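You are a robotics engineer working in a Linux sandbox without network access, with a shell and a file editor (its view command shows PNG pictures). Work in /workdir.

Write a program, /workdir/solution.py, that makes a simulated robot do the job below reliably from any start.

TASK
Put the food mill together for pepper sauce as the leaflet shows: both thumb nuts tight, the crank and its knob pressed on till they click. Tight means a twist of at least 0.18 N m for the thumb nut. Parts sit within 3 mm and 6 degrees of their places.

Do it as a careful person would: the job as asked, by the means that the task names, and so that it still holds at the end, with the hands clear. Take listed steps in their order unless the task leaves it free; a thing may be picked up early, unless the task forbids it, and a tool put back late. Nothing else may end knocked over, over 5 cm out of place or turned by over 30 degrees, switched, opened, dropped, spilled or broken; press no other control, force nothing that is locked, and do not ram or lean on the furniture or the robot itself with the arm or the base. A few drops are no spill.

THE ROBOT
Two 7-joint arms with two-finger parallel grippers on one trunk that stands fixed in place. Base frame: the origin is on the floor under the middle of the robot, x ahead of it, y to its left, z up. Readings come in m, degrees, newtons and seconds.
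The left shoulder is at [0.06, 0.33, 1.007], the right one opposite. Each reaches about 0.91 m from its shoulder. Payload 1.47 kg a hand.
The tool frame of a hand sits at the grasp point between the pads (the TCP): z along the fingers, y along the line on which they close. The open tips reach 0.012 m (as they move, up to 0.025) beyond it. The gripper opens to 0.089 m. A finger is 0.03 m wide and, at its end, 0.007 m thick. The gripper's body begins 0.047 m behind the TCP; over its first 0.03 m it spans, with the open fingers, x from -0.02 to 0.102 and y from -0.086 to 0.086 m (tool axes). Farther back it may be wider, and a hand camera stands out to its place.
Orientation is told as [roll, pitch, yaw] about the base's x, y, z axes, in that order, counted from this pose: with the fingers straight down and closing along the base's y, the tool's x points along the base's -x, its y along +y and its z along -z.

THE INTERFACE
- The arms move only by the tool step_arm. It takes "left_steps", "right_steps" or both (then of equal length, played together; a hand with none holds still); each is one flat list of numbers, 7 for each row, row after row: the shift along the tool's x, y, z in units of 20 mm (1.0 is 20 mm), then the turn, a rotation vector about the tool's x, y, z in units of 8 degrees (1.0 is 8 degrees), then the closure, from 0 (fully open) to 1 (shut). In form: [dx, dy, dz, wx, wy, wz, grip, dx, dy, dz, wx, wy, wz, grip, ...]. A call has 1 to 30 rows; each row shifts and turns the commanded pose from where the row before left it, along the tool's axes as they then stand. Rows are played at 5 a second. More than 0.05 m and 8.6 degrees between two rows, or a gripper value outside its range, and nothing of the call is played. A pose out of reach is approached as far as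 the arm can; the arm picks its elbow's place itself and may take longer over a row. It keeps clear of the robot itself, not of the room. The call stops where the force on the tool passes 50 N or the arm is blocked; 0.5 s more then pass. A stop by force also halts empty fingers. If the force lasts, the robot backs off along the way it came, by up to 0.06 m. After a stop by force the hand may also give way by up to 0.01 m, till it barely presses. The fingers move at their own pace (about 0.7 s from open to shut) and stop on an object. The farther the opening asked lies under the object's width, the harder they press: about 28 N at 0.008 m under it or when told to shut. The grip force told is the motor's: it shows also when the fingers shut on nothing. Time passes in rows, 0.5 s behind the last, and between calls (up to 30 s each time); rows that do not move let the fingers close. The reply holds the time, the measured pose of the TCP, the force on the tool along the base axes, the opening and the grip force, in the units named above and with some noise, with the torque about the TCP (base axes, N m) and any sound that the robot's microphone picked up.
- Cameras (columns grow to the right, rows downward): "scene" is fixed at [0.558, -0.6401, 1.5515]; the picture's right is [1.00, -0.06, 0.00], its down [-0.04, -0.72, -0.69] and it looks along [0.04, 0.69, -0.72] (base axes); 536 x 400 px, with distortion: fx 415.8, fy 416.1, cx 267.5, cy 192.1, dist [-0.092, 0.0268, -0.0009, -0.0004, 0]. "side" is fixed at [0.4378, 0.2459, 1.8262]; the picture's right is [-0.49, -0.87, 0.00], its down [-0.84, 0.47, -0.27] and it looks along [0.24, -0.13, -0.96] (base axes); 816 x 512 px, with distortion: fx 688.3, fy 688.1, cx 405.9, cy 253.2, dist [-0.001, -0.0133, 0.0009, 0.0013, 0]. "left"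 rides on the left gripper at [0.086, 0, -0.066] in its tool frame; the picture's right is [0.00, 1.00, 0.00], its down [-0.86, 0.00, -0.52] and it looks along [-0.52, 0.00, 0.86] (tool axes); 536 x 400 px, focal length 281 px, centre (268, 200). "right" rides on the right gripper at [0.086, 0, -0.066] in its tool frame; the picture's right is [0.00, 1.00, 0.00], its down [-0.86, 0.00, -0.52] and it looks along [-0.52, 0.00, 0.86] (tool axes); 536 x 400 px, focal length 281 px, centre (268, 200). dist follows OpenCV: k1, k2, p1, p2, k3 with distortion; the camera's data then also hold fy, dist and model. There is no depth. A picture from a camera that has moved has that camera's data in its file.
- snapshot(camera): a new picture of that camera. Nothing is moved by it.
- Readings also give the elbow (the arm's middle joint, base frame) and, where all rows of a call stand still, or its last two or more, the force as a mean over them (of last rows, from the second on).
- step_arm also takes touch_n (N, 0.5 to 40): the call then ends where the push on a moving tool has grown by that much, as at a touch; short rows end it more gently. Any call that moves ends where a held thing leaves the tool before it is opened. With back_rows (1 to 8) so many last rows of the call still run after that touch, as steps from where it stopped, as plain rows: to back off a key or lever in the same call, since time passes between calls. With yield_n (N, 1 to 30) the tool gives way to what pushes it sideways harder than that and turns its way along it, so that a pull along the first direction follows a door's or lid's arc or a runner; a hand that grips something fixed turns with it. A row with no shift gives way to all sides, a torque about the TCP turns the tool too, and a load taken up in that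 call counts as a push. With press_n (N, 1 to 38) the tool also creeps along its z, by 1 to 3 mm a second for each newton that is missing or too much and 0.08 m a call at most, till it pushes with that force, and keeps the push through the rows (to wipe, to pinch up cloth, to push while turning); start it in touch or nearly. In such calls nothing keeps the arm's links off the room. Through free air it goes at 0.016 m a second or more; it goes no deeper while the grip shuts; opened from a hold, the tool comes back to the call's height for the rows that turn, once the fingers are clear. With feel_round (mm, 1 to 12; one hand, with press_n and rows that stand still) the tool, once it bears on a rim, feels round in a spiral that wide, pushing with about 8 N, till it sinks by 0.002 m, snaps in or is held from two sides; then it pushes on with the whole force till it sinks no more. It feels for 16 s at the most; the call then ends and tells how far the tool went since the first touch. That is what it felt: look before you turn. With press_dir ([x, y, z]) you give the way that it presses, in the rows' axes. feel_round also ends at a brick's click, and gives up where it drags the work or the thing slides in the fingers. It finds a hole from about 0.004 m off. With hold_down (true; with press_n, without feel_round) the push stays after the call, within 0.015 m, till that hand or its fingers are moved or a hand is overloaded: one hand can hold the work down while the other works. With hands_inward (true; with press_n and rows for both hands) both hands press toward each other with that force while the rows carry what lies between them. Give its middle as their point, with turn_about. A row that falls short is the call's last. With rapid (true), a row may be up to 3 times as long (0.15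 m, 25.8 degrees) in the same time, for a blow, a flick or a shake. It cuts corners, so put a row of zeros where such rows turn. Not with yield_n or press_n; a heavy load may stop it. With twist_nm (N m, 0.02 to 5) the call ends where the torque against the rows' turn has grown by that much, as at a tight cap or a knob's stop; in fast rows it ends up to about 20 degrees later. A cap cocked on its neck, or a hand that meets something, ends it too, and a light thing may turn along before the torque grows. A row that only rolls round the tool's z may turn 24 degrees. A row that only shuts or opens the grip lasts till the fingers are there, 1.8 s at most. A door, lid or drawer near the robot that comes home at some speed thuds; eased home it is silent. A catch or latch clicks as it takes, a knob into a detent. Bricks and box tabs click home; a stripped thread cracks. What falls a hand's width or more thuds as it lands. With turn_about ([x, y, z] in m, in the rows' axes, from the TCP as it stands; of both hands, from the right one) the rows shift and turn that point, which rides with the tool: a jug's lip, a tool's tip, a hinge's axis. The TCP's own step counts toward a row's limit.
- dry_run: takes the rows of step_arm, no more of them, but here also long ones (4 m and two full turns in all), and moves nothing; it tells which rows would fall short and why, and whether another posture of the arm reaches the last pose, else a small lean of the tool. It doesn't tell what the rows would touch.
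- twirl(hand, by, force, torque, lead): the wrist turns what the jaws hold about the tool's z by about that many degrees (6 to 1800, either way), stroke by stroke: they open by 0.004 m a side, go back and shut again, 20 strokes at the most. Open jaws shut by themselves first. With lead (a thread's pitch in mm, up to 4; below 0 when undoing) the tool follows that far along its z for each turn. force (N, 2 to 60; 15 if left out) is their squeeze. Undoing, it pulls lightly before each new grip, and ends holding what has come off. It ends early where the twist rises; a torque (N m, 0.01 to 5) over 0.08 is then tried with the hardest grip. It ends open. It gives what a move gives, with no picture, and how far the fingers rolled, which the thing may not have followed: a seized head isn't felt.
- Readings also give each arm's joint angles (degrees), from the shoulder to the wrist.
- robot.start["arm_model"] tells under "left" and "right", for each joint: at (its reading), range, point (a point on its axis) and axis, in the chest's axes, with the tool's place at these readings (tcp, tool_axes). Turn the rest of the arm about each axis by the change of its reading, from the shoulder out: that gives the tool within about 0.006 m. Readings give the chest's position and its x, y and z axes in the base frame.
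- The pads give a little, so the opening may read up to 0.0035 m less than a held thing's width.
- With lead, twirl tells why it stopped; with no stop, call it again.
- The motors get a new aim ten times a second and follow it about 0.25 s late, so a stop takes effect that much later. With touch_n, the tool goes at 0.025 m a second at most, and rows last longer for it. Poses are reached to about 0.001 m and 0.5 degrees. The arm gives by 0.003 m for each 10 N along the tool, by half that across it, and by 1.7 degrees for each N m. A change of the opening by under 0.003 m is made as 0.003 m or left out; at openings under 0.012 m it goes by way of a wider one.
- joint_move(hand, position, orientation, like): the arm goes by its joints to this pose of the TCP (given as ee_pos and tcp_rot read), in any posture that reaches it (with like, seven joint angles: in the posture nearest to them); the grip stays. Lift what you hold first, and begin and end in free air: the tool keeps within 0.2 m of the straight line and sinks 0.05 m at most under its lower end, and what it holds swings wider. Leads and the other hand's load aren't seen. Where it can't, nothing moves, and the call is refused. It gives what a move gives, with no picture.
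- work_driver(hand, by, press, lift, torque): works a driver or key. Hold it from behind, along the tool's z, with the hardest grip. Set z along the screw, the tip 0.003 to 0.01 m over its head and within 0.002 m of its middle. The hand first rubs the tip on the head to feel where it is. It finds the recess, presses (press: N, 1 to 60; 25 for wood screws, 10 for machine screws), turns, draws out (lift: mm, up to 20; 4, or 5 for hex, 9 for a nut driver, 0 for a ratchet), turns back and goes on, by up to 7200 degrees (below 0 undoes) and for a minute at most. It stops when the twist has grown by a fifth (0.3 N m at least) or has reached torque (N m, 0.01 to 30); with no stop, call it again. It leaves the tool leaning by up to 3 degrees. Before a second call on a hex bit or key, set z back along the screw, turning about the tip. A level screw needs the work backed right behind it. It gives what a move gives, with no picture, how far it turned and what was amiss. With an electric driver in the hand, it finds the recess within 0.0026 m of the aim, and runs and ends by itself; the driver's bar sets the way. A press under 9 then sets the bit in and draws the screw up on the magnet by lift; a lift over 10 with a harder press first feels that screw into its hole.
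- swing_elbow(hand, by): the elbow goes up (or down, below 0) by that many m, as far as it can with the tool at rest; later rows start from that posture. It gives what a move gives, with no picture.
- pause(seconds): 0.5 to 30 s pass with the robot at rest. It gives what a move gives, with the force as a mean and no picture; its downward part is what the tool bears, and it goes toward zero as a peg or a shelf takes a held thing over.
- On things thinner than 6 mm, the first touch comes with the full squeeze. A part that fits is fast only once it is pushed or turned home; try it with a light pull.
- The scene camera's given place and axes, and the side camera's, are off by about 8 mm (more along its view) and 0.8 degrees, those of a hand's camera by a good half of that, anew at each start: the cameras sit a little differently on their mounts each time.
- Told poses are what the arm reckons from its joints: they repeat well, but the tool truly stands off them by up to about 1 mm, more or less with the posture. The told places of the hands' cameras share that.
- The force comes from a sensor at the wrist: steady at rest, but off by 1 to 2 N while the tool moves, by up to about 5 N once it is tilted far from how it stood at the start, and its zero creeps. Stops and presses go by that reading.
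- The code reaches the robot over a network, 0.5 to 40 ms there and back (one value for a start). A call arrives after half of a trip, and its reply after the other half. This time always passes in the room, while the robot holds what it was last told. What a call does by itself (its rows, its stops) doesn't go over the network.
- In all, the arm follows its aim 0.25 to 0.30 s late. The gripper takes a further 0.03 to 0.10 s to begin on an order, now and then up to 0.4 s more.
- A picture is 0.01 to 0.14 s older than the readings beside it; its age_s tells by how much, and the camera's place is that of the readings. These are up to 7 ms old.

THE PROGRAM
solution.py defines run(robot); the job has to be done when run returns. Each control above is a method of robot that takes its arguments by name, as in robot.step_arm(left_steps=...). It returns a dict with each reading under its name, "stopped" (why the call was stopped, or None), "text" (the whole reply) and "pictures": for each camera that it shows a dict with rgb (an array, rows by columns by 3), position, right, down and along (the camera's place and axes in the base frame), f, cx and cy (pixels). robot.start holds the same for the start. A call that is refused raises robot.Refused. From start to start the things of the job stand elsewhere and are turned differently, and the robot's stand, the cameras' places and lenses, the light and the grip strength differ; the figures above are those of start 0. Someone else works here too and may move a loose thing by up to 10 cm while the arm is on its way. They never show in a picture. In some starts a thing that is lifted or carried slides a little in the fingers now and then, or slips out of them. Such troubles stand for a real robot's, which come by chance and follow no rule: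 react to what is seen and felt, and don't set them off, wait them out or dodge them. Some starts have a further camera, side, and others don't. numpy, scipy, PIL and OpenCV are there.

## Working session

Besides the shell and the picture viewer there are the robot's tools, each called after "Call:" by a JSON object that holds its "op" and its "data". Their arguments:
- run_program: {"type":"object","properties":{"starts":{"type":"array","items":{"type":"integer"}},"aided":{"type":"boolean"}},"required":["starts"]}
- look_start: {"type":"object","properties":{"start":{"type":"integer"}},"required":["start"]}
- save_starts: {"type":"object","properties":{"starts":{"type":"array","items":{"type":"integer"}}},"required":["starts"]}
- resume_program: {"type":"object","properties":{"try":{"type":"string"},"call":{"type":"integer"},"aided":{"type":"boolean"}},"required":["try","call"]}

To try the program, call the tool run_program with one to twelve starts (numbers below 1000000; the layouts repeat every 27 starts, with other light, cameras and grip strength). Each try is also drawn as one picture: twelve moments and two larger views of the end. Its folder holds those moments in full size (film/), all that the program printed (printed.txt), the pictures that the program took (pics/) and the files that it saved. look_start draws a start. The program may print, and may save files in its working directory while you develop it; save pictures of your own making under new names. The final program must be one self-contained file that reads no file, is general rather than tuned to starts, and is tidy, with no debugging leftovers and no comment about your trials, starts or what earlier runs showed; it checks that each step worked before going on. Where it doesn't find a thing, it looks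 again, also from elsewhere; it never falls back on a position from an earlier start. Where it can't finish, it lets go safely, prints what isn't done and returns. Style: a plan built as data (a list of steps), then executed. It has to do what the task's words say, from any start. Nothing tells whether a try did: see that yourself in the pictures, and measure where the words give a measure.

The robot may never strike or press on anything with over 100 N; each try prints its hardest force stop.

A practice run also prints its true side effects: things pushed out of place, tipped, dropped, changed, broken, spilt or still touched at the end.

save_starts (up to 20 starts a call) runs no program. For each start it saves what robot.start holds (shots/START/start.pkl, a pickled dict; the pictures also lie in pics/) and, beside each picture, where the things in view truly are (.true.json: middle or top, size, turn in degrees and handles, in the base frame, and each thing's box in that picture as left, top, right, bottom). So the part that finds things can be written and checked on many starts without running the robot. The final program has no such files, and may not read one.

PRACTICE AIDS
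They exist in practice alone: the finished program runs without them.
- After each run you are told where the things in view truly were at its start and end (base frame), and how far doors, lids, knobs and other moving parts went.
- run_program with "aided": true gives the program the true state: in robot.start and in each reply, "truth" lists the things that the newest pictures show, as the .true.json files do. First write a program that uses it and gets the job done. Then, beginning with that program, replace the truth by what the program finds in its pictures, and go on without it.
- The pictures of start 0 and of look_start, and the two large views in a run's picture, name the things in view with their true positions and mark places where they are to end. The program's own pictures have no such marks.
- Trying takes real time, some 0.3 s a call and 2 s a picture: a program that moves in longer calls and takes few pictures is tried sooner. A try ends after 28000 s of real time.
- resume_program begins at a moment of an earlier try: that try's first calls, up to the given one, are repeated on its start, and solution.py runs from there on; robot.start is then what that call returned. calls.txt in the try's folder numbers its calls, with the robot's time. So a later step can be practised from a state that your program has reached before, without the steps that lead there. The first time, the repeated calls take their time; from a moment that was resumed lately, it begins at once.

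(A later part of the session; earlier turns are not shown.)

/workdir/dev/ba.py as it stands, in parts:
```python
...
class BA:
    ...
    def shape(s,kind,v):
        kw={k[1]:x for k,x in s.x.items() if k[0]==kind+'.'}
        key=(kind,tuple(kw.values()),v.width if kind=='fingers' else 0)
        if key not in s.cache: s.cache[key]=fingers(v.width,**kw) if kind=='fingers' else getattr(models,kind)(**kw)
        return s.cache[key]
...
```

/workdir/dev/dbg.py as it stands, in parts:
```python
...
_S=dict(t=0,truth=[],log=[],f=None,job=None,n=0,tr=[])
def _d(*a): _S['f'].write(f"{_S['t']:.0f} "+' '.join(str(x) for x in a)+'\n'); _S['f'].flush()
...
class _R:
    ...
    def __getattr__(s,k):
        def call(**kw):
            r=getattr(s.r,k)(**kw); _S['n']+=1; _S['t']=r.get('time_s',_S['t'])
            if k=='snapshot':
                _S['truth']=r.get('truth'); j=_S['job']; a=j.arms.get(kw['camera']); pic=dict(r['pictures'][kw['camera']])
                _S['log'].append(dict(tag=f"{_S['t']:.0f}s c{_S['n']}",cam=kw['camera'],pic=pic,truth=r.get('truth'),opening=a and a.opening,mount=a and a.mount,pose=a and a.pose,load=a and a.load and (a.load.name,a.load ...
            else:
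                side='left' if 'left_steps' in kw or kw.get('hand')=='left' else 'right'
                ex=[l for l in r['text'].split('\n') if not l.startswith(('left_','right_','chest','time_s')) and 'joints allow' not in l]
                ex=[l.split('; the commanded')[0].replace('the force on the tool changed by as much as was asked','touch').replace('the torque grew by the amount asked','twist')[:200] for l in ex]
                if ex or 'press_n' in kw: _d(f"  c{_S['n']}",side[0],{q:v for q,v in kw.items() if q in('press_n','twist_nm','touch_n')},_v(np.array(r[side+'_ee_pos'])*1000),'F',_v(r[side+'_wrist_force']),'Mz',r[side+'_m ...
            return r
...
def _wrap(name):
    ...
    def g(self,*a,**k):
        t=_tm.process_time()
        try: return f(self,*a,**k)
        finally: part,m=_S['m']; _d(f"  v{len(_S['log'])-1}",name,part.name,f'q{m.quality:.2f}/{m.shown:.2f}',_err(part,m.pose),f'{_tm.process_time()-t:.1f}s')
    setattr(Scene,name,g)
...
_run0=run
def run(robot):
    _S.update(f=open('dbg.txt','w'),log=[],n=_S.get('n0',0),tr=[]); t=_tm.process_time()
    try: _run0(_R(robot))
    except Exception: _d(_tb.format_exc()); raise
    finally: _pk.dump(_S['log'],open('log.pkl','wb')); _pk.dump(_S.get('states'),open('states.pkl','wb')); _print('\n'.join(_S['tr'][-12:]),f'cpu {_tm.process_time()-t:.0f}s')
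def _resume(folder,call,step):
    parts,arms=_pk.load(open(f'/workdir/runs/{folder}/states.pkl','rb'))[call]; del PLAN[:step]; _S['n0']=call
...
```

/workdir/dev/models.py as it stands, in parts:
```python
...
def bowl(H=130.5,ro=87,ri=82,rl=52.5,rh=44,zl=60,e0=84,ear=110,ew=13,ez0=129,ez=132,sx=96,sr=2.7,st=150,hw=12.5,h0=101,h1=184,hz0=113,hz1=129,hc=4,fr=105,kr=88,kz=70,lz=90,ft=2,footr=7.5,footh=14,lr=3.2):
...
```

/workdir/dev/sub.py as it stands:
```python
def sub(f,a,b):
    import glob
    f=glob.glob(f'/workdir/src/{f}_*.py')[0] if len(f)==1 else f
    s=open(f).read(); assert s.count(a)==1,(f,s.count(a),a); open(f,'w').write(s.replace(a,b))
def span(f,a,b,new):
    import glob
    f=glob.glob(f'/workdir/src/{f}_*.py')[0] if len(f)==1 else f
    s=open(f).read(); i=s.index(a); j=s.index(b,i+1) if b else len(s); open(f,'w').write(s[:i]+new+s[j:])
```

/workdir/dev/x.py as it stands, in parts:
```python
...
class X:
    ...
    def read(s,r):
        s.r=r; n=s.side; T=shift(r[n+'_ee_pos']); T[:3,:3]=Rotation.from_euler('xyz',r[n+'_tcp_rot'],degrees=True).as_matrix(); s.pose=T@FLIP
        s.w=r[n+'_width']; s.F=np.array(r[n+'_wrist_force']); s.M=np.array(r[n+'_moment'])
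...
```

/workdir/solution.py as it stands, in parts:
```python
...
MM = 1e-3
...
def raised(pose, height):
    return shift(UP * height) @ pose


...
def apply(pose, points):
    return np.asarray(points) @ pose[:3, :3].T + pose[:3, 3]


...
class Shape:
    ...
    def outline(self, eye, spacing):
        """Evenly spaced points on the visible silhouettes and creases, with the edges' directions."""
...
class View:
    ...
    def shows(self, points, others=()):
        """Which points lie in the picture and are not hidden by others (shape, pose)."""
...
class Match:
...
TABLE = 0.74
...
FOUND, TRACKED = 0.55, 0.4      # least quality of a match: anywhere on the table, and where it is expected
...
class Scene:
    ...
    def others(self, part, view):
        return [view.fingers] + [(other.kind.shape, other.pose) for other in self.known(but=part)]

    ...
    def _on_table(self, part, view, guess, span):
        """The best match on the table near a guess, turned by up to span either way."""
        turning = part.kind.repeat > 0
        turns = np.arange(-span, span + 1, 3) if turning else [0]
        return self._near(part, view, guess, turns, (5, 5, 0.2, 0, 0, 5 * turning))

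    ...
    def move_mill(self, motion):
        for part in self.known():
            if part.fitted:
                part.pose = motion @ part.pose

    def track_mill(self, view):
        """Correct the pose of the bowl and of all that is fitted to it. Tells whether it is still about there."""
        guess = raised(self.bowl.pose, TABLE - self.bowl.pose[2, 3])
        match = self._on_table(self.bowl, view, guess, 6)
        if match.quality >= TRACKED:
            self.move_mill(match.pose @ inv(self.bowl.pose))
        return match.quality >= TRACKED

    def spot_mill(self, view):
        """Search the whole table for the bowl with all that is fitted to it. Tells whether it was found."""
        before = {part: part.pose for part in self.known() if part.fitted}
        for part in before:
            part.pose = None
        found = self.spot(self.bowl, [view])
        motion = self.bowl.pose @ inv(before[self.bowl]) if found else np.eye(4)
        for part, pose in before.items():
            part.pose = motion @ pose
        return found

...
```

```bash
cd /workdir && sed -i "s/ex=\[l for l in r\['text'\].split('\\\\n') if not l.startswith(('left_','right_','chest','time_s'))\]/ex=[l for l in r['text'].split('\\\\n') if not l.startswith(('left_','right_','chest','time_s')) and 'joints allow' not in l]/" dev/dbg.py && grep -n "joints allow" dev/dbg.py | cut -c1-50; sed -E 's/ (left|right) joints allow a turn about the tool.s z of: \[[^]]*\]//' runs/015_start5/dbg.txt | grep -vE ' c[0-9]+ [lr] \{\} .* [0-9.]+$' | cut -c1-170 | awk '$1>150' | grep -v "track_mill bowl q0.[6-9]" | head -150
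```

```text
27:                ex=[l for l in r['text'].split(
154   v17 track_loose sieve disc q0.76/0.86 e[0.3 -0.1 0.3] 0.1s
156   c64 l {'touch_n': 6} [597.6 329.8 773.0] F [-0.3 0.1 -0.2] Mz -0.02 w 0.0279 0.1
161   v18 track_held sieve disc q0.78/0.73 e[0.7 -0.5 -1.8] lean0.5/1 0.2s
162   v19 track_held sieve disc q0.88/0.74 e[0.2 -0.3 -1.1] 0.2s
169   c70 l {'touch_n': 4} [670.3 88.6 833.1] F [-0.1 0.2 0.1] Mz -0.02 w 0.0099 27.3 stopped in row 27 (left hand): touch
169   v20 track_held sieve disc q0.91/0.74 e[0.6 -0.0 -2.0] 0.1s
169   v20 track_mill bowl q0.59/0.10 e[-0.6 -5.2 -0.3] a-6.5 0.1s
171   v21 track_fitted sieve disc q0.91/0.73 e[1.1 -0.2 -0.9] 0.0s
171 c74 done: put the sieve disc into the bowl
171 take paddle left tilt20 off0 cost0.4
176   v22 track_loose paddle q0.81/0.97 e[0.5 -0.8 -0.1] a-0.3 0.2s
179   c79 l {'touch_n': 6} [741.2 320.5 853.4] F [0.0 0.0 -0.1] Mz -0.01 w 0.0279 0.1
184   v23 track_held paddle q0.84/0.59 e[0.9 -0.0 -1.1] a-0.2 0.2s
186   v24 track_held paddle q0.90/0.58 e[0.7 -0.2 -1.4] a-0.2 0.2s
189   c85 l {'touch_n': 4} [669.5 87.1 915.5] F [0.4 -0.2 -0.5] Mz -0.03 w 0.0099 27.8 stopped in row 10 (left hand): touch
189   v25 track_held paddle q0.89/0.60 e[0.6 0.4 -0.9] a-0.1 0.2s
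191   v26 track_fitted paddle q0.86/0.95 e[0.6 -0.8 -1.0] a-0.2 0.0s
191 c89 done: put the paddle on the disc's pin
191 take sleeve left tilt20 off0 cost0.1
197   v27 track_loose sleeve q0.99/1.00 e[1.0 -0.6 -0.0] 0.1s
202   c97 l {'touch_n': 6} [682.0 408.9 773.1] F [-0.1 -0.1 0.1] Mz -0.01 w 0.0391 0.0
207   v28 track_held sleeve q0.87/0.61 e[0.5 -0.7 -0.6] 0.1s
208   v29 track_held sleeve q0.87/0.60 e[0.4 -0.5 -0.5] 0.1s
214   c103 l {'touch_n': 4} [670.2 86.7 880.1] F [-0.1 -0.3 0.5] Mz 0.01 w 0.0207 27.6 stopped in row 23 (left hand): touch
214   v30 track_held sleeve q0.90/0.45 e[1.1 -0.3 -0.1] 0.1s
217   v31 track_fitted sleeve q0.86/0.83 e[1.0 -0.1 -0.5] 0.0s
217 c107 done: put the sleeve on the shaft
217 take cross bar left tilt20 off72 cost9.0
222   v32 track_loose cross bar q0.92/0.75 e[0.5 -0.3 0.4] a0.1 0.2s
225   c113 l {'touch_n': 6} [612.0 -59.4 770.4] F [-0.2 -0.1 -0.1] Mz 0.0 w 0.0439 0.0
230   v33 track_held cross bar q0.87/0.53 e[0.1 -0.1 0.0] a-0.3 0.2s
232   v34 track_held cross bar q0.88/0.53 e[-0.2 -0.8 -0.1] a-0.3 lean0.1/1 0.2s
238   c119 l {'touch_n': 8} [667.6 163.9 901.5] F [0.0 -0.2 0.4] Mz -0.01 w 0.0258 28.2 stopped in row 26 (left hand): touch
238   v35 track_held cross bar q0.87/0.46 e[-0.0 -0.1 -1.3] a-0.3 0.2s
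241   v36 track_fitted cross bar q0.86/0.67 e[0.3 -0.1 -0.1] a-0.2 0.0s
241 c123 done: put the cross bar on
241 take left nut left tilt20 off0 cost0.6
247   v37 track_loose left nut q0.90/1.00 e[0.2 -0.7 -0.1] 0.1s
250   c129 l {'touch_n': 6} [553.9 -139.7 771.0] F [-0.2 0.0 -0.1] Mz -0.01 w 0.0439 0.1
255   v38 track_held left nut q0.80/0.65 e[0.3 -0.6 -1.0] 0.1s
257   v39 track_held left nut q0.69/0.66 e[0.8 -0.6 -0.3] 0.1s
259   c136 l {'touch_n': 4} [661.1 184.2 918.4] F [0.0 0.3 0.5] Mz -0.03 w 0.0258 27.9 stopped in row 5 (left hand): touch
259   v40 track_held left nut q0.81/0.67 e[0.5 -0.2 0.1] 0.1s
261   c138 l {'twist_nm': 0.24} [662.2 187.6 918.2] F [-2.6 0.3 0.2] Mz 0.0 w 0.0258 28.3
263   v41 track_fitted left nut q0.77/1.00 e[0.2 -0.2 -0.5] 0.0s
263 c141 done: start the left thumb nut
271   v42 track_fitted left nut q0.84/1.00 e[0.0 0.2 -0.4] 0.0s
274   c147 l {'touch_n': 6} [666.3 184.2 915.2] F [-0.1 -0.2 -0.1] Mz -0.02 w 0.0405 0.1
274   v43 track_fitted left nut q0.85/1.00 e[-0.2 0.8 0.0] 0.0s
278   c150 l {'twist_nm': 0.14} [666.7 185.7 914.5] F [1.8 2.3 0.2] Mz 0.02 w 0.0258 28.2
282   v44 track_fitted left nut q0.87/1.00 e[-0.4 0.6 0.2] 0.0s
287   c156 l {'twist_nm': 0.14} [665.4 184.5 913.7] F [-1.6 -2.4 -0.4] Mz -0.02 w 0.0258 28.2
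290   v45 track_fitted left nut q0.83/1.00 e[0.3 -0.1 0.6] 0.0s
294   c161 l {'twist_nm': 0.14} [666.2 185.9 913.3] F [-0.1 -0.9 -0.1] Mz 0.0 w 0.0258 28.0
298   v46 track_fitted left nut q0.83/1.00 e[-0.4 0.1 0.0] 0.0s
302   c166 l {'twist_nm': 0.14} [666.6 186.2 913.7] F [-0.6 0.1 -0.3] Mz 0.0 w 0.0258 27.9
306   v47 track_fitted left nut q0.84/1.00 e[-0.5 0.4 0.4] 0.0s
311   c172 l {'twist_nm': 0.14} [666.9 186.4 913.5] F [0.3 -0.4 2.1] Mz -0.01 w 0.0258 27.7
315   v48 track_fitted left nut q0.85/1.00 e[0.1 0.7 0.8] 0.0s
320   c178 l {'twist_nm': 0.14} [666.4 185.8 911.0] F [0.7 -0.7 0.0] Mz -0.01 w 0.0258 28.3
324   v49 track_fitted left nut q0.82/1.00 e[-0.1 0.8 0.2] 0.0s
328   c183 l {'twist_nm': 0.14} [666.0 185.8 910.9] F [-2.5 -1.6 -0.4] Mz 0.01 w 0.0258 28.1
331   v50 track_fitted left nut q0.81/1.00 e[-0.4 0.8 0.6] 0.0s
336   c188 l {'twist_nm': 0.14} [666.2 186.4 910.9] F [-0.1 0.1 -0.4] Mz -0.06 w 0.0258 28.5
340   v51 track_fitted left nut q0.86/1.00 e[-0.4 0.8 0.9] 0.0s
344   c194 l {'twist_nm': 0.14} [666.1 187.1 910.1] F [-0.8 1.6 -0.2] Mz -0.21 w 0.0258 27.7 stopped in row 11 (left hand): twist
348   v52 track_fitted left nut q0.83/1.00 e[-0.1 0.8 0.4] 0.0s
350   c199 l {'twist_nm': 0.24} [665.9 185.6 910.9] F [0.4 -0.9 -0.3] Mz -0.01 w 0.0265 28.1 stopped in row 1 (left hand): twist
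353 c202 done: tighten the left thumb nut
353 take right nut right tilt15 off0 cost0.8
362   v53 track_loose right nut q0.97/1.00 e[0.9 0.6 -0.1] 0.1s
364   c209 r {'touch_n': 6} [575.4 -238.4 771.1] F [-0.3 0.0 -0.2] Mz 0.01 w 0.0449 0.1
369   v54 track_held right nut q0.76/0.72 e[0.2 0.5 -1.2] 0.1s
370   v55 track_held right nut q0.74/0.68 e[0.2 0.8 -0.9] lean1.1/0 0.1s
372   c215 r {'touch_n': 4} [675.6 -7.0 918.2] F [0.0 0.5 -0.2] Mz 0.0 w 0.0269 27.9 stopped in row 4 (right hand): touch
372   v56 track_held right nut q0.79/0.70 e[-0.4 -0.3 -2.0] lean1.3/0 0.1s
374   c217 r {'twist_nm': 0.24} [675.2 -5.5 918.1] F [-1.9 2.2 -0.5] Mz 0.03 w 0.0269 28.7
376   v57 track_fitted right nut q0.83/1.00 e[0.6 -0.3 -1.1] 0.0s
376 c220 done: start the right thumb nut
382   v58 track_fitted right nut q0.84/1.00 e[0.0 0.3 -0.8] 0.0s
385   c226 r {'touch_n': 6} [678.3 -9.0 916.9] F [0.1 0.3 -0.1] Mz 0.01 w 0.0408 0.1
385   v59 track_fitted right nut q0.79/1.00 e[0.0 0.5 -0.5] 0.0s
390   c229 r {'twist_nm': 0.14} [674.6 -3.1 917.6] F [-1.4 -4.1 0.7] Mz 0.01 w 0.0265 27.7
396   v60 track_fitted right nut q0.79/1.00 e[0.1 1.3 0.2] 0.0s
401   c234 r {'twist_nm': 0.14} [674.6 -3.6 917.8] F [-1.0 -3.7 0.9] Mz 0.0 w 0.0258 27.8
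406   v61 track_fitted right nut q0.83/1.00 e[-0.3 0.9 -0.2] 0.0s
413   c240 r {'twist_nm': 0.14} [674.0 -3.7 916.3] F [-1.6 -3.9 0.5] Mz 0.01 w 0.0258 28.0
418   v62 track_fitted right nut q0.78/1.00 e[0.3 0.9 -0.6] 0.0s
424   c245 r {'twist_nm': 0.14} [673.3 -4.3 916.3] F [-1.9 -4.0 0.5] Mz 0.01 w 0.0258 27.8
429   v63 track_fitted right nut q0.83/1.00 e[-0.7 1.4 -0.0] 0.0s
436   c251 r {'twist_nm': 0.14} [672.0 -4.8 915.4] F [0.7 -3.0 0.4] Mz 0.03 w 0.0258 27.8
441   v64 track_fitted right nut q0.81/1.00 e[-0.9 0.9 -0.4] 0.0s
447   c257 r {'twist_nm': 0.14} [671.0 -5.1 915.2] F [1.6 -2.3 0.0] Mz 0.02 w 0.0258 27.9
452   v65 track_fitted right nut q0.75/1.00 e[0.3 0.6 0.2] 0.0s
459   c263 r {'twist_nm': 0.14} [670.5 -5.1 913.9] F [-1.7 -3.9 0.9] Mz 0.01 w 0.0258 27.7
464   v66 track_fitted right nut q0.80/1.00 e[-0.5 1.5 -0.1] 0.0s
470   c269 r {'twist_nm': 0.14} [669.9 -5.6 915.2] F [-2.1 -4.3 1.0] Mz 0.02 w 0.0258 27.3
476   v67 track_fitted right nut q0.79/1.00 e[-0.4 1.2 0.3] 0.0s
482   c275 r {'twist_nm': 0.14} [669.1 -5.8 914.9] F [0.7 -2.6 2.8] Mz 0.01 w 0.0258 28.0
488   v68 track_fitted right nut q0.76/1.00 e[0.3 0.7 0.0] 0.0s
493   c280 r {'twist_nm': 0.14} [668.2 -5.9 913.4] F [0.8 -3.0 0.5] Mz 0.02 w 0.0258 27.9
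498   v69 track_fitted right nut q0.81/1.00 e[-0.7 0.5 -0.2] 0.0s
505   c286 r {'twist_nm': 0.14} [667.5 -5.6 914.2] F [1.1 -2.2 0.0] Mz -0.02 w 0.0258 27.8
510   v70 track_fitted right nut q0.81/1.00 e[-0.6 0.7 -0.1] 0.0s
516   c292 r {'twist_nm': 0.14} [666.3 -6.3 913.0] F [-2.6 -4.6 0.9] Mz 0.01 w 0.0258 27.9
522   v71 track_fitted right nut q0.79/1.00 e[-0.5 1.5 -0.2] 0.0s
528   c298 r {'twist_nm': 0.14} [665.6 -6.8 912.0] F [-2.2 -4.6 0.8] Mz 0.02 w 0.0258 27.5
534   v72 track_fitted right nut q0.81/1.00 e[-1.0 1.1 -0.1] 0.0s
540   c304 r {'twist_nm': 0.14} [664.5 -6.7 911.3] F [1.5 -2.6 0.0] Mz 0.02 w 0.0258 27.7
545   v73 track_fitted right nut q0.75/1.00 e[-0.4 0.9 -0.4] 0.0s
548   c310 r {'twist_nm': 0.14} [666.3 -12.4 911.3] F [-0.9 -0.6 1.2] Mz -0.16 w 0.0258 28.4 stopped in row 4 (right hand): twist
551   v74 track_fitted right nut q0.82/1.00 e[-0.9 0.8 -0.5] 0.0s
553   c315 r {'twist_nm': 0.24} [666.5 -12.1 911.2] F [2.1 1.7 -0.1] Mz 0.18 w 0.0258 27.5
555   v75 track_fitted right nut q0.80/1.00 e[-0.6 0.3 -0.3] 0.0s
557   c320 r {'twist_nm': 0.14} [667.3 -11.8 911.5] F [-0.7 0.7 0.4] Mz -0.1 w 0.0269 28.0 stopped in row 2 (right hand): twist
559   v76 track_fitted right nut q0.79/1.00 e[-0.5 0.7 -0.2] 0.0s
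561   c325 r {'twist_nm': 0.24} [667.1 -12.1 911.4] F [-0.9 0.1 0.7] Mz -0.09 w 0.0269 27.8 stopped in row 2 (right hand): twist
564 c328 done: tighten the right thumb nut
564 take crank right tilt20 off-0 cost0.2
570   v77 track_loose crank q0.73/0.86 e[-0.0 0.5 0.3] a0.2 0.3s
572   c334 r {'touch_n': 6} [642.3 -177.8 775.1] F [-0.1 0.3 -0.2] Mz -0.01 w 0.0405 0.0
577   v78 track_held crank q0.80/0.67 e[0.9 0.6 -1.5] a-0.3 0.2s
579   v79 track_held crank q0.74/0.68 e[0.0 0.9 -1.2] a-0.3 0.1s
581   c340 r {'touch_n': 4} [662.8 84.4 940.3] F [0.3 0.3 0.1] Mz -0.01 w 0.0221 28.0 stopped in row 8 (right hand): touch
581   v80 track_held crank q0.76/0.68 e[-0.2 0.6 -1.5] a0.4 0.2s
584   v81 track_fitted crank q0.74/0.86 e[-0.2 0.9 -1.0] a0.4 0.0s
584 c344 done: put the crank on the shaft
586   v82 track_fitted crank q0.79/0.72 e[-0.8 1.0 -1.1] a-0.9 0.0s
590   c348 r {'touch_n': 3} [669.3 89.8 955.5] F [-0.1 0.2 0.3] Mz -0.01 w 0.0 18.3 stopped in row 8 (right hand): touch
591   c349 r {'press_n': 10} [669.6 90.2 955.3] F [-0.6 -0.1 9.6] Mz -0.01 w 0.0 21.9
593   c350 r {'press_n': 17} [669.8 89.8 954.2] F [-2.2 -0.5 15.9] Mz -0.02 w 0.0 22.4 heard: snap
594 c352 done: press the crank till it clicks
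594 take knob right tilt30 off0 cost0.7
601   v83 track_loose knob q0.77/1.00 e[0.3 0.8 0.3] 0.1s
605   c359 r {'touch_n': 6} [815.6 -174.1 778.5] F [-0.3 0.4 -0.4] Mz -0.03 w 0.0473 0.0
610   v84 track_held knob q0.88/0.84 e[0.2 0.6 -1.2] 0.1s
610   v84 track_fitted crank q0.80/0.73 e[0.1 0.6 -0.4] a-0.3 0.0s
611   v85 track_held knob q0.87/0.84 e[0.5 0.1 -0.8] 0.1s
611   v85 track_fitted crank q0.61/0.62 e[0.3 0.5 -0.3] a0.3 0.0s
614   c365 r {'touch_n': 4} [660.7 19.2 948.9] F [-0.3 0.5 0.3] Mz -0.02 w 0.0279 28.0 stopped in row 9 (right hand): touch
614   v86 track_held knob q0.87/0.83 e[0.0 -0.2 -1.3] 0.1s
617   v87 track_fitted knob q0.78/1.00 e[0.9 -0.1 -0.9] 0.0s
617 c369 done: put the knob on the crank
619   v88 track_fitted knob q0.85/1.00 e[0.8 0.1 -0.6] 0.0s
622   c373 r {'touch_n': 3} [673.0 26.9 976.7] F [-0.1 0.1 1.0] Mz -0.01 w 0.0 22.1 stopped in row 8 (right hand): touch
624   c374 r {'press_n': 10} [671.6 26.9 975.9] F [0.1 -0.8 9.1] Mz 0.0 w 0.0 22.2
626   c375 r {'press_n': 17} [673.2 26.6 974.7] F [-0.4 -2.9 16.1] Mz 0.01 w 0.0 22.1 heard: snap
628 c377 done: press the knob till it clicks
631 c378 done: take the hands clear
631 c378 The food mill is put together.
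```

```bash
cd /workdir && ls runs/015_start5 && ls runs | tail -5 && tail -5 runs/015_start5/printed.txt && tail -3 runs/015_start5/calls.txt | cut -c1-200; cat dev/sub.py; cat dev/build.sh; du -sh runs; df -h /workdir | tail -1
```

```text
calls.txt
dbg.txt
film
film.png
log.pkl
pics
printed.txt
solution.py
states.pkl
012_start11
013_start11
014_start11
015_start0
015_start5
90 trouble: the bowl isn't where it was
138 trouble: the bowl isn't where it was
631 The food mill is put together. cpu 88s
376 626.5 s step_arm
377 627.5 s step_arm
378 631.2 s step_arm
def sub(f,a,b):
    import glob
    f=glob.glob(f'/workdir/src/{f}_*.py')[0] if len(f)==1 else f
    s=open(f).read(); assert s.count(a)==1,(f,s.count(a),a); open(f,'w').write(s.replace(a,b))
def span(f,a,b,new):
    import glob
    f=glob.glob(f'/workdir/src/{f}_*.py')[0] if len(f)==1 else f
    s=open(f).read(); i=s.index(a); j=s.index(b,i+1) if b else len(s); open(f,'w').write(s[:i]+new+s[j:])
#!/bin/bash
cd /workdir; python3 - <<'P'
import glob
open('dev/sol.py','w').write('\n\n'.join(open(f).read().rstrip('\n')+'\n' for f in sorted(glob.glob('src/*.py'))))
P
cat dev/sol.py "$@" > solution.py
542M	runs
/dev/vda        252G  2.1G   80G   3% /
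```

```bash
cd /workdir && cat > /tmp/e.py <<'P'
import sys; sys.path.insert(0,'dev')
from sub import *
span('d','    def track_mill(','    def spot_mill(','''    def share_shown(self, part, view):
        """How much of a part's outline a picture shows if the part is where it is thought to be."""
        points, _ = part.kind.shape.outline(apply(inv(part.pose), view.camera[:3, 3]), 3 * MM)
        return view.shows(apply(part.pose, points), self.others(part, view)).mean()

    def track_mill(self, view):
        """Correct the pose of the bowl and of all that is fitted to it. False if the picture shows that it is gone."""
        if self.share_shown(self.bowl, view) < 0.25:
            return True
        guess = raised(self.bowl.pose, TABLE - self.bowl.pose[2, 3])
        match = self._on_table(self.bowl, view, guess, 6)
        if match.quality >= TRACKED:
            self.move_mill(match.pose @ inv(self.bowl.pose))
        return match.quality >= TRACKED

''')
sub('dev/dbg.py',"    try: _run0(_R(robot))\n","""    try:
        _run0(_R(robot))
        if robot.start.get('truth'): _pk.dump((robot.start['truth'],robot.snapshot(camera='scene').get('truth')),open('end.pkl','wb'))
""")
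sub('dev/dbg.py',"""        t=_tm.process_time()
        try: return f(self,*a,**k)
        finally: part,m=_S['m']; _d(""","""        t=_tm.process_time(); _S['m']=(self.bowl,Match(None,-1,-1))
        try: return f(self,*a,**k)
        finally: part,m=_S['m']; _d(""")
sub('dev/dbg.py',"if ex or 'press_n' in kw:","if ex or 'press_n' in kw or 'twist_nm' in kw or 'touch_n' in kw:")
P
python3 /tmp/e.py && bash dev/build.sh dev/dbg.py && python3 -c "import ast;ast.parse(open('solution.py').read())"; grep "track_mill" runs/015_start5/dbg.txt | awk '{print $1,$2,$5,$6,$7,$8,$9}' | awk 'NR%3==0' | paste - - | head -20
```

```text
72 v8 q0.00/0.00 0.2s   	122 v14 q0.00/0.00 0.1s   
169 v20 q0.59/0.10 e[-0.6 -5.2 -0.3] a-6.5	186 v24 q0.84/0.57 e[-0.2 0.0 -0.9] a-0.1
207 v28 q0.87/0.61 e[-0.0 -0.3 -0.7] a-0.2	217 v31 q0.85/0.56 e[0.0 0.0 -0.6] a-0.2
238 v35 q0.84/0.33 e[-0.4 -1.1 -0.6] a-0.1	257 v39 q0.80/0.30 e[-0.1 -0.9 -0.4] a-0.4
271 v42 q0.80/0.51 e[-0.3 -0.5 -0.6] a-0.0	290 v45 q0.78/0.34 e[-0.7 -0.5 -0.5] a0.5
315 v48 q0.82/0.33 e[-0.4 -0.1 -0.4] a0.1	340 v51 q0.78/0.32 e[-0.7 0.0 -0.4] a0.2
370 v55 q0.89/0.21 e[-0.8 0.7 -0.7] a0.4	382 v58 q0.81/0.36 e[-1.4 0.6 -0.9] a0.2
406 v61 q0.82/0.31 e[-1.6 0.0 -0.8] a0.2	441 v64 q0.82/0.32 e[-1.8 0.6 -0.8] a0.6
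476 v67 q0.83/0.32 e[-0.8 0.2 -0.9] a-0.3	510 v70 q0.84/0.31 e[-1.9 0.2 -1.1] a0.1
545 v73 q0.85/0.29 e[-1.0 0.2 -1.1] a-0.3	559 v76 q0.84/0.27 e[-1.0 0.1 -0.8] a-0.3
581 v80 q0.88/0.38 e[-0.6 -0.5 -1.2] a-0.1	610 v84 q0.79/0.44 e[-0.4 -0.4 -0.9] a-0.1
617 v87 q0.81/0.48 e[-0.2 -0.3 -0.9] a-0.1	
```

Call:
{"op": "run_program", "data": {"starts": [1,2,3,4,6,7], "aided": true}}

```text
start 1: the program ran to its end; ended at 551 s after 341 calls; force stops 0; side effects: none; picture: runs/016_start1/film.png
truly, at the start (base frame, m): food mill bowl middle [0.737, 0.095, 0.815], turned -89.0 degrees; sieve disc middle [0.587, 0.281, 0.751], turned 172.0 degrees; mill paddle middle [0.775, 0.315, 0.799], turned -115.0 degrees; spacer sleeve middle [0.673, 0.405, 0.751], turned -147.0 degrees; cross bar middle [0.665, -0.081, 0.748], turned -2.0 degrees; thumb nut middle [0.686, -0.211, 0.748], turned -180.0 degrees; thumb nut middle [0.624, -0.204, 0.748], turned -158.0 degrees; mill crank middle [0.742, -0.217, 0.751], turned -69.0 degrees; crank knob middle [0.651, -0.13, 0.759], turned -178.0 degrees
truly, at the end (base frame, m): food mill bowl middle [0.73, 0.091, 0.815], turned -89.0 degrees; sieve disc middle [0.682, 0.091, 0.811], turned 157.0 degrees; mill paddle middle [0.681, 0.091, 0.861], turned -88.0 degrees; spacer sleeve middle [0.682, 0.091, 0.858], turned -146.0 degrees; cross bar middle [0.681, 0.09, 0.879], turned -89.0 degrees; thumb nut middle [0.682, -0.006, 0.889], turned -164.0 degrees; thumb nut middle [0.679, 0.186, 0.889], turned -112.0 degrees; mill crank middle [0.683, 0.06, 0.915], turned -88.0 degrees; crank knob middle [0.684, 0.027, 0.929], turned -178.0 degrees; rubber bung middle [0.618, 0.549, 0.753], turned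 180.0 degrees; gift box left front ear middle [0.57, -0.551, 0.741], turned to -0.0 degrees (shut 90.0, open 0.0); gift box left inner wall middle [0.649, -0.479, 0.741], turned to -0.0 degrees (shut 90.0, open 0.0); gift box left wall top middle [0.649, -0.51, 0.741], turned to -0.0 degrees (shut 90.0, open 0.0); gift box left outer wall middle [0.649, -0.541, 0.741], turned to -0.0 degrees (shut 90.0, open 0.0); jar lid middle [0.598, 0.659, 0.757], turned 180.0 degrees; airlock cap middle [0.713, 0.564, 0.748], turned 180.0 degrees
truly, parts that move: gift box left front ear turns from 90 (shut) to 0 (open) degrees: -0 at the start, -0 to -0 on the way, -0 at the end; gift box left inner wall turns from 90 (shut) to 0 (open) degrees: -0 at the start, -0 to -0 on the way, -0 at the end; gift box left wall top turns from 90 (shut) to 0 (open) degrees: -0 at the start, -0 to -0 on the way, -0 at the end; gift box left outer wall turns from 90 (shut) to 0 (open) degrees: -0 at the start, -0 to -0 on the way, -0 at the end; gift box front wall turns from 90 (shut) to 0 (open) degrees: 0 at the start, 0 to 0 on the way, 0 at the end; gift box left back ear turns from 90 (shut) to 0 (open) degrees: 0 at the start, 0 to 0 on the way, 0 at the end; gift box left lid wing turns from 90 (shut) to 0 (open) degrees: 0 at the start, 0 to 0 on the way, 0 at the end
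157 trouble: the left nut can't be put on as it lies in the fingers
551 The food mill is put together. cpu 51s

start 2: the program ran to its end; ended at 463 s after 305 calls; force stops 0; side effects: none; picture: runs/016_start2/film.png
truly, at the start (base frame, m): food mill bowl middle [0.709, 0.099, 0.815], turned -91.0 degrees; sieve disc middle [0.598, 0.289, 0.751], turned 169.0 degrees; mill paddle middle [0.772, 0.312, 0.799], turned -66.0 degrees; spacer sleeve middle [0.696, 0.413, 0.751], turned -170.0 degrees; cross bar middle [0.667, -0.058, 0.748], turned 2.0 degrees; thumb nut middle [0.547, -0.125, 0.748], turned 158.0 degrees; thumb nut middle [0.633, -0.171, 0.748], turned -164.0 degrees; mill crank middle [0.728, -0.225, 0.751], turned -124.0 degrees; crank knob middle [0.711, -0.131, 0.759], turned 159.0 degrees; jar lid middle [0.598, 0.659, 0.757], turned -180.0 degrees; rubber bung middle [0.618, 0.549, 0.753], turned -180.0 degrees
truly, at the end (base frame, m): food mill bowl middle [0.706, 0.092, 0.815], turned -94.0 degrees; sieve disc middle [0.658, 0.095, 0.811], turned 152.0 degrees; mill paddle middle [0.658, 0.096, 0.861], turned -93.0 degrees; spacer sleeve middle [0.658, 0.096, 0.858], turned -172.0 degrees; cross bar middle [0.657, 0.096, 0.879], turned 86.0 degrees; thumb nut middle [0.663, 0.191, 0.889], turned -172.0 degrees; thumb nut middle [0.65, -0.001, 0.889], turned 176.0 degrees; mill crank middle [0.658, 0.065, 0.915], turned -90.0 degrees; crank knob middle [0.658, 0.032, 0.929], turned 159.0 degrees; rubber bung middle [0.618, 0.549, 0.753], turned -180.0 degrees; gift box left front ear middle [0.571, -0.55, 0.741], turned to -0.0 degrees (shut 90.0, open 0.0); gift box left inner wall middle [0.649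, -0.479, 0.741], turned to -0.0 degrees (shut 90.0, open 0.0); gift box left wall top middle [0.649, -0.51, 0.741], turned to -0.0 degrees (shut 90.0, open 0.0); gift box left outer wall middle [0.649, -0.541, 0.741], turned to -0.0 degrees (shut 90.0, open 0.0); jar lid middle [0.598, 0.659, 0.757], turned -180.0 degrees; airlock cap middle [0.713, 0.564, 0.748], turned 180.0 degrees
truly, parts that move: gift box left front ear turns from 90 (shut) to 0 (open) degrees: -0 at the start, -0 to -0 on the way, -0 at the end; gift box left inner wall turns from 90 (shut) to 0 (open) degrees: -0 at the start, -0 to -0 on the way, -0 at the end; gift box left wall top turns from 90 (shut) to 0 (open) degrees: -0 at the start, -0 to -0 on the way, -0 at the end; gift box left outer wall turns from 90 (shut) to 0 (open) degrees: -0 at the start, -0 to -0 on the way, -0 at the end; gift box front wall turns from 90 (shut) to 0 (open) degrees: 0 at the start, 0 to 0 on the way, 0 at the end; gift box left back ear turns from 90 (shut) to 0 (open) degrees: 0 at the start, 0 to 0 on the way, 0 at the end; gift box left lid wing turns from 90 (shut) to 0 (open) degrees: 0 at the start, 0 to 0 on the way, 0 at the end
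463 The food mill is put together. cpu 49s

start 3: the program ran to its end; ended at 922 s after 514 calls; force stops 0; side effects: fm crank on the floor; picture: runs/016_start3/film.png
truly, at the start (base frame, m): food mill bowl middle [0.742, 0.098, 0.815], turned -88.0 degrees; sieve disc middle [0.57, 0.299, 0.751], turned -178.0 degrees; mill paddle middle [0.763, 0.324, 0.799], turned -61.0 degrees; spacer sleeve middle [0.666, 0.33, 0.751], turned 173.0 degrees; cross bar middle [0.64, -0.064, 0.748], turned 6.0 degrees; thumb nut middle [0.558, -0.146, 0.748], turned -162.0 degrees; thumb nut middle [0.662, -0.221, 0.748], turned 178.0 degrees; mill crank middle [0.61, -0.176, 0.751], turned -90.0 degrees; crank knob middle [0.707, -0.168, 0.759], turned -171.0 degrees
truly, at the end (base frame, m): food mill bowl middle [0.739, 0.093, 0.815], turned -88.0 degrees; sieve disc middle [0.691, 0.091, 0.811], turned -174.0 degrees; mill paddle middle [0.691, 0.09, 0.861], turned -88.0 degrees; spacer sleeve middle [0.691, 0.09, 0.858], turned 172.0 degrees; cross bar middle [0.691, 0.091, 0.879], turned -88.0 degrees; thumb nut middle [0.687, 0.188, 0.889], turned -129.0 degrees; thumb nut middle [0.693, -0.004, 0.889], turned 115.0 degrees; mill crank middle [0.254, 0.309, 0.011], turned -70.0 degrees; crank knob middle [0.707, -0.168, 0.759], turned -171.0 degrees; gift box left front ear middle [0.57, -0.551, 0.741], turned to -0.0 degrees (shut 90.0, open 0.0); rubber bung middle [0.618, 0.549, 0.753], turned 180.0 degrees; gift box left inner wall middle [0.649, -0.479, 0.741], turned to -0.0 degrees (shut 90.0, open 0.0); gift box left wall top middle [0.649, -0.51, 0.741], turned to -0.0 degrees (shut 90.0, open 0.0); gift box left outer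 wall middle [0.649, -0.541, 0.741], turned to -0.0 degrees (shut 90.0, open 0.0); jar lid middle [0.598, 0.659, 0.757], turned 180.0 degrees; airlock cap middle [0.713, 0.564, 0.748], turned 180.0 degrees
truly, parts that move: gift box left front ear turns from 90 (shut) to 0 (open) degrees: -0 at the start, -0 to -0 on the way, -0 at the end; gift box left inner wall turns from 90 (shut) to 0 (open) degrees: -0 at the start, -0 to -0 on the way, -0 at the end; gift box left wall top turns from 90 (shut) to 0 (open) degrees: -0 at the start, -0 to -0 on the way, -0 at the end; gift box left outer wall turns from 90 (shut) to 0 (open) degrees: -0 at the start, -0 to -0 on the way, -0 at the end; gift box front wall turns from 90 (shut) to 0 (open) degrees: 0 at the start, 0 to 0 on the way, 0 at the end; gift box left back ear turns from 90 (shut) to 0 (open) degrees: 0 at the start, 0 to 0 on the way, 0 at the end; gift box left lid wing turns from 90 (shut) to 0 (open) degrees: 0 at the start, 0 to 0 on the way, 0 at the end
132 trouble: the left arm was stopped: stopped in row 6 (left hand): the held thing left the tool; the commanded p
299 trouble: the right arm was stopped: stopped in row 14 (right hand): the held thing left the tool; the commande
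558 trouble: the left arm was stopped: stopped in row 9 (left hand): the held thing left the tool; the commanded p
631 trouble: the crank is nowhere to be seen
703 trouble: the crank is nowhere to be seen
775 trouble: the crank is nowhere to be seen
846 trouble: the crank is nowhere to be seen
918 trouble: the crank is nowhere to be seen
922 not done: put the crank on the shaft; press the crank till it clicks; put the knob on the crank; press the kno cpu 135s

start 4: the program ran to its end; ended at 464 s after 312 calls; force stops 0; side effects: none; picture: runs/016_start4/film.png
truly, at the start (base frame, m): food mill bowl middle [0.705, 0.099, 0.815], turned -95.0 degrees; sieve disc middle [0.575, 0.291, 0.751], turned -178.0 degrees; mill paddle middle [0.812, 0.302, 0.799], turned -99.0 degrees; spacer sleeve middle [0.66, 0.332, 0.751], turned -163.0 degrees; cross bar middle [0.688, -0.076, 0.748], turned 7.0 degrees; thumb nut middle [0.54, -0.079, 0.748], turned -157.0 degrees; thumb nut middle [0.586, -0.151, 0.748], turned 147.0 degrees; mill crank middle [0.767, -0.21, 0.751], turned -88.0 degrees; crank knob middle [0.665, -0.15, 0.759], turned -160.0 degrees
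truly, at the end (base frame, m): food mill bowl middle [0.699, 0.101, 0.815], turned -97.0 degrees; sieve disc middle [0.651, 0.107, 0.811], turned 165.0 degrees; mill paddle middle [0.651, 0.107, 0.861], turned -96.0 degrees; spacer sleeve middle [0.651, 0.107, 0.858], turned -167.0 degrees; cross bar middle [0.651, 0.108, 0.879], turned 84.0 degrees; thumb nut middle [0.662, 0.203, 0.889], turned -128.0 degrees; thumb nut middle [0.639, 0.012, 0.889], turned 158.0 degrees; mill crank middle [0.648, 0.076, 0.915], turned -96.0 degrees; crank knob middle [0.644, 0.043, 0.929], turned -159.0 degrees; rubber bung middle [0.618, 0.549, 0.753], turned 180.0 degrees; gift box left front ear middle [0.57, -0.551, 0.741], turned to -0.0 degrees (shut 90.0, open 0.0); gift box left inner wall middle [0.649, -0.479, 0.741], turned to -0.0 degrees (shut 90.0, open 0.0); gift box left wall top middle [0.649, -0.51, 0.741], turned to -0.0 degrees (shut 90.0, open 0.0); gift box left outer wall middle [0.649, -0.541, 0.741], turned to -0.0 degrees (shut 90.0, open 0.0); jar lid middle [0.598, 0.659, 0.757], turned 180.0 degrees; airlock cap middle [0.713, 0.564, 0.748], turned 180.0 degrees
truly, parts that move: gift box left front ear turns from 90 (shut) to 0 (open) degrees: -0 at the start, -0 to -0 on the way, -0 at the end; gift box left inner wall turns from 90 (shut) to 0 (open) degrees: -0 at the start, -0 to -0 on the way, -0 at the end; gift box left wall top turns from 90 (shut) to 0 (open) degrees: -0 at the start, -0 to -0 on the way, -0 at the end; gift box left outer wall turns from 90 (shut) to 0 (open) degrees: -0 at the start, -0 to -0 on the way, -0 at the end; gift box front wall turns from 90 (shut) to 0 (open) degrees: 0 at the start, 0 to 0 on the way, 0 at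 the end; gift box left back ear turns from 90 (shut) to 0 (open) degrees: 0 at the start, 0 to 0 on the way, 0 at the end; gift box left lid wing turns from 90 (shut) to 0 (open) degrees: 0 at the start, 0 to 0 on the way, 0 at the end
82 trouble: the left arm was stopped: stopped in row 4 (left hand): the held thing left the tool; the commanded p
464 The food mill is put together. cpu 50s

start 6: the program ran to its end; ended at 478 s after 310 calls; force stops 0; side effects: none; picture: runs/016_start6/film.png
truly, at the start (base frame, m): food mill bowl middle [0.695, 0.098, 0.815], turned -97.0 degrees; sieve disc middle [0.595, 0.294, 0.751], turned -180.0 degrees; mill paddle middle [0.814, 0.318, 0.799], turned -114.0 degrees; spacer sleeve middle [0.574, 0.383, 0.751], turned 164.0 degrees; cross bar middle [0.673, -0.067, 0.748], turned 6.0 degrees; thumb nut middle [0.624, -0.184, 0.748], turned -158.0 degrees; thumb nut middle [0.578, -0.246, 0.748], turned 152.0 degrees; mill crank middle [0.75, -0.219, 0.751], turned -125.0 degrees; crank knob middle [0.718, -0.129, 0.759], turned 164.0 degrees
truly, at the end (base frame, m): food mill bowl middle [0.687, 0.09, 0.815], turned -101.0 degrees; sieve disc middle [0.64, 0.099, 0.811], turned 145.0 degrees; mill paddle middle [0.639, 0.1, 0.861], turned -101.0 degrees; spacer sleeve middle [0.639, 0.1, 0.858], turned 160.0 degrees; cross bar middle [0.639, 0.1, 0.879], turned 79.0 degrees; thumb nut middle [0.657, 0.194, 0.889], turned -131.0 degrees; thumb nut middle [0.62, 0.005, 0.889], turned 160.0 degrees; mill crank middle [0.634, 0.07, 0.915], turned -101.0 degrees; crank knob middle [0.627, 0.037, 0.929], turned 164.0 degrees; rubber bung middle [0.618, 0.549, 0.753], turned -180.0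 degrees; gift box left front ear middle [0.571, -0.55, 0.741], turned to -0.0 degrees (shut 90.0, open 0.0); gift box left inner wall middle [0.649, -0.479, 0.741], turned to -0.0 degrees (shut 90.0, open 0.0); gift box left wall top middle [0.649, -0.51, 0.741], turned to -0.0 degrees (shut 90.0, open 0.0); gift box left outer wall middle [0.649, -0.541, 0.741], turned to -0.0 degrees (shut 90.0, open 0.0); jar lid middle [0.598, 0.659, 0.757], turned -180.0 degrees; airlock cap middle [0.713, 0.564, 0.748], turned 180.0 degrees
truly, parts that move: gift box left front ear turns from 90 (shut) to 0 (open) degrees: -0 at the start, -0 to -0 on the way, -0 at the end; gift box left inner wall turns from 90 (shut) to 0 (open) degrees: -0 at the start, -0 to -0 on the way, -0 at the end; gift box left wall top turns from 90 (shut) to 0 (open) degrees: -0 at the start, -0 to -0 on the way, -0 at the end; gift box left outer wall turns from 90 (shut) to 0 (open) degrees: -0 at the start, -0 to -0 on the way, -0 at the end; gift box front wall turns from 90 (shut) to 0 (open) degrees: 0 at the start, 0 to 0 on the way, 0 at the end; gift box left back ear turns from 90 (shut) to 0 (open) degrees: 0 at the start, 0 to 0 on the way, 0 at the end; gift box left lid wing turns from 90 (shut) to 0 (open) degrees: 0 at the start, 0 to 0 on the way, 0 at the end
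129 trouble: the cross bar isn't where it was
478 The food mill is put together. cpu 51s

start 7: the program ran to its end; ended at 620 s after 432 calls; force stops 0; side effects: none; picture: runs/016_start7/film.png
truly, at the start (base frame, m): food mill bowl middle [0.766, 0.111, 0.815], turned -88.0 degrees; sieve disc middle [0.572, 0.298, 0.751], turned 172.0 degrees; mill paddle middle [0.753, 0.319, 0.799], turned -117.0 degrees; spacer sleeve middle [0.638, 0.411, 0.751], turned 154.0 degrees; cross bar middle [0.676, -0.077, 0.748], turned 6.0 degrees; thumb nut middle [0.562, -0.007, 0.748], turned 170.0 degrees; thumb nut middle [0.678, -0.242, 0.748], turned -174.0 degrees; mill crank middle [0.641, -0.162, 0.751], turned -112.0 degrees; crank knob middle [0.746, -0.14, 0.759], turned -165.0 degrees
truly, at the end (base frame, m): food mill bowl middle [0.749, 0.093, 0.815], turned -78.0 degrees; sieve disc middle [0.702, 0.083, 0.811], turned -180.0 degrees; mill paddle middle [0.702, 0.083, 0.861], turned -79.0 degrees; spacer sleeve middle [0.703, 0.083, 0.858], turned 132.0 degrees; cross bar middle [0.702, 0.083, 0.879], turned -78.0 degrees; thumb nut middle [0.681, 0.177, 0.889], turned -150.0 degrees; thumb nut middle [0.721, -0.011, 0.889], turned -147.0 degrees; mill crank middle [0.708, 0.053, 0.915], turned -79.0 degrees; crank knob middle [0.714, 0.02, 0.929], turned -168.0 degrees; gift box left front ear middle [0.571, -0.55, 0.741], turned to -0.0 degrees (shut 90.0, open 0.0); rubber bung middle [0.618, 0.549, 0.753], turned -180.0 degrees; gift box left inner wall middle [0.649, -0.479, 0.741], turned to -0.0 degrees (shut 90.0, open 0.0); gift box left wall top middle [0.649, -0.51, 0.741], turned to -0.0 degrees (shut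 90.0, open 0.0); gift box left outer wall middle [0.649, -0.541, 0.741], turned to -0.0 degrees (shut 90.0, open 0.0); jar lid middle [0.598, 0.659, 0.757], turned -180.0 degrees; airlock cap middle [0.713, 0.564, 0.748], turned 180.0 degrees
truly, parts that move: gift box left front ear turns from 90 (shut) to 0 (open) degrees: -0 at the start, -0 to -0 on the way, -0 at the end; gift box left inner wall turns from 90 (shut) to 0 (open) degrees: -0 at the start, -0 to -0 on the way, -0 at the end; gift box left wall top turns from 90 (shut) to 0 (open) degrees: -0 at the start, -0 to -0 on the way, -0 at the end; gift box left outer wall turns from 90 (shut) to 0 (open) degrees: -0 at the start, -0 to -0 on the way, -0 at the end; gift box front wall turns from 90 (shut) to 0 (open) degrees: 0 at the start, 0 to 0 on the way, 0 at the end; gift box left back ear turns from 90 (shut) to 0 (open) degrees: 0 at the start, 0 to 0 on the way, 0 at the end; gift box left lid wing turns from 90 (shut) to 0 (open) degrees: 0 at the start, 0 to 0 on the way, 0 at the end
620 The food mill is put together. cpu 54s
```

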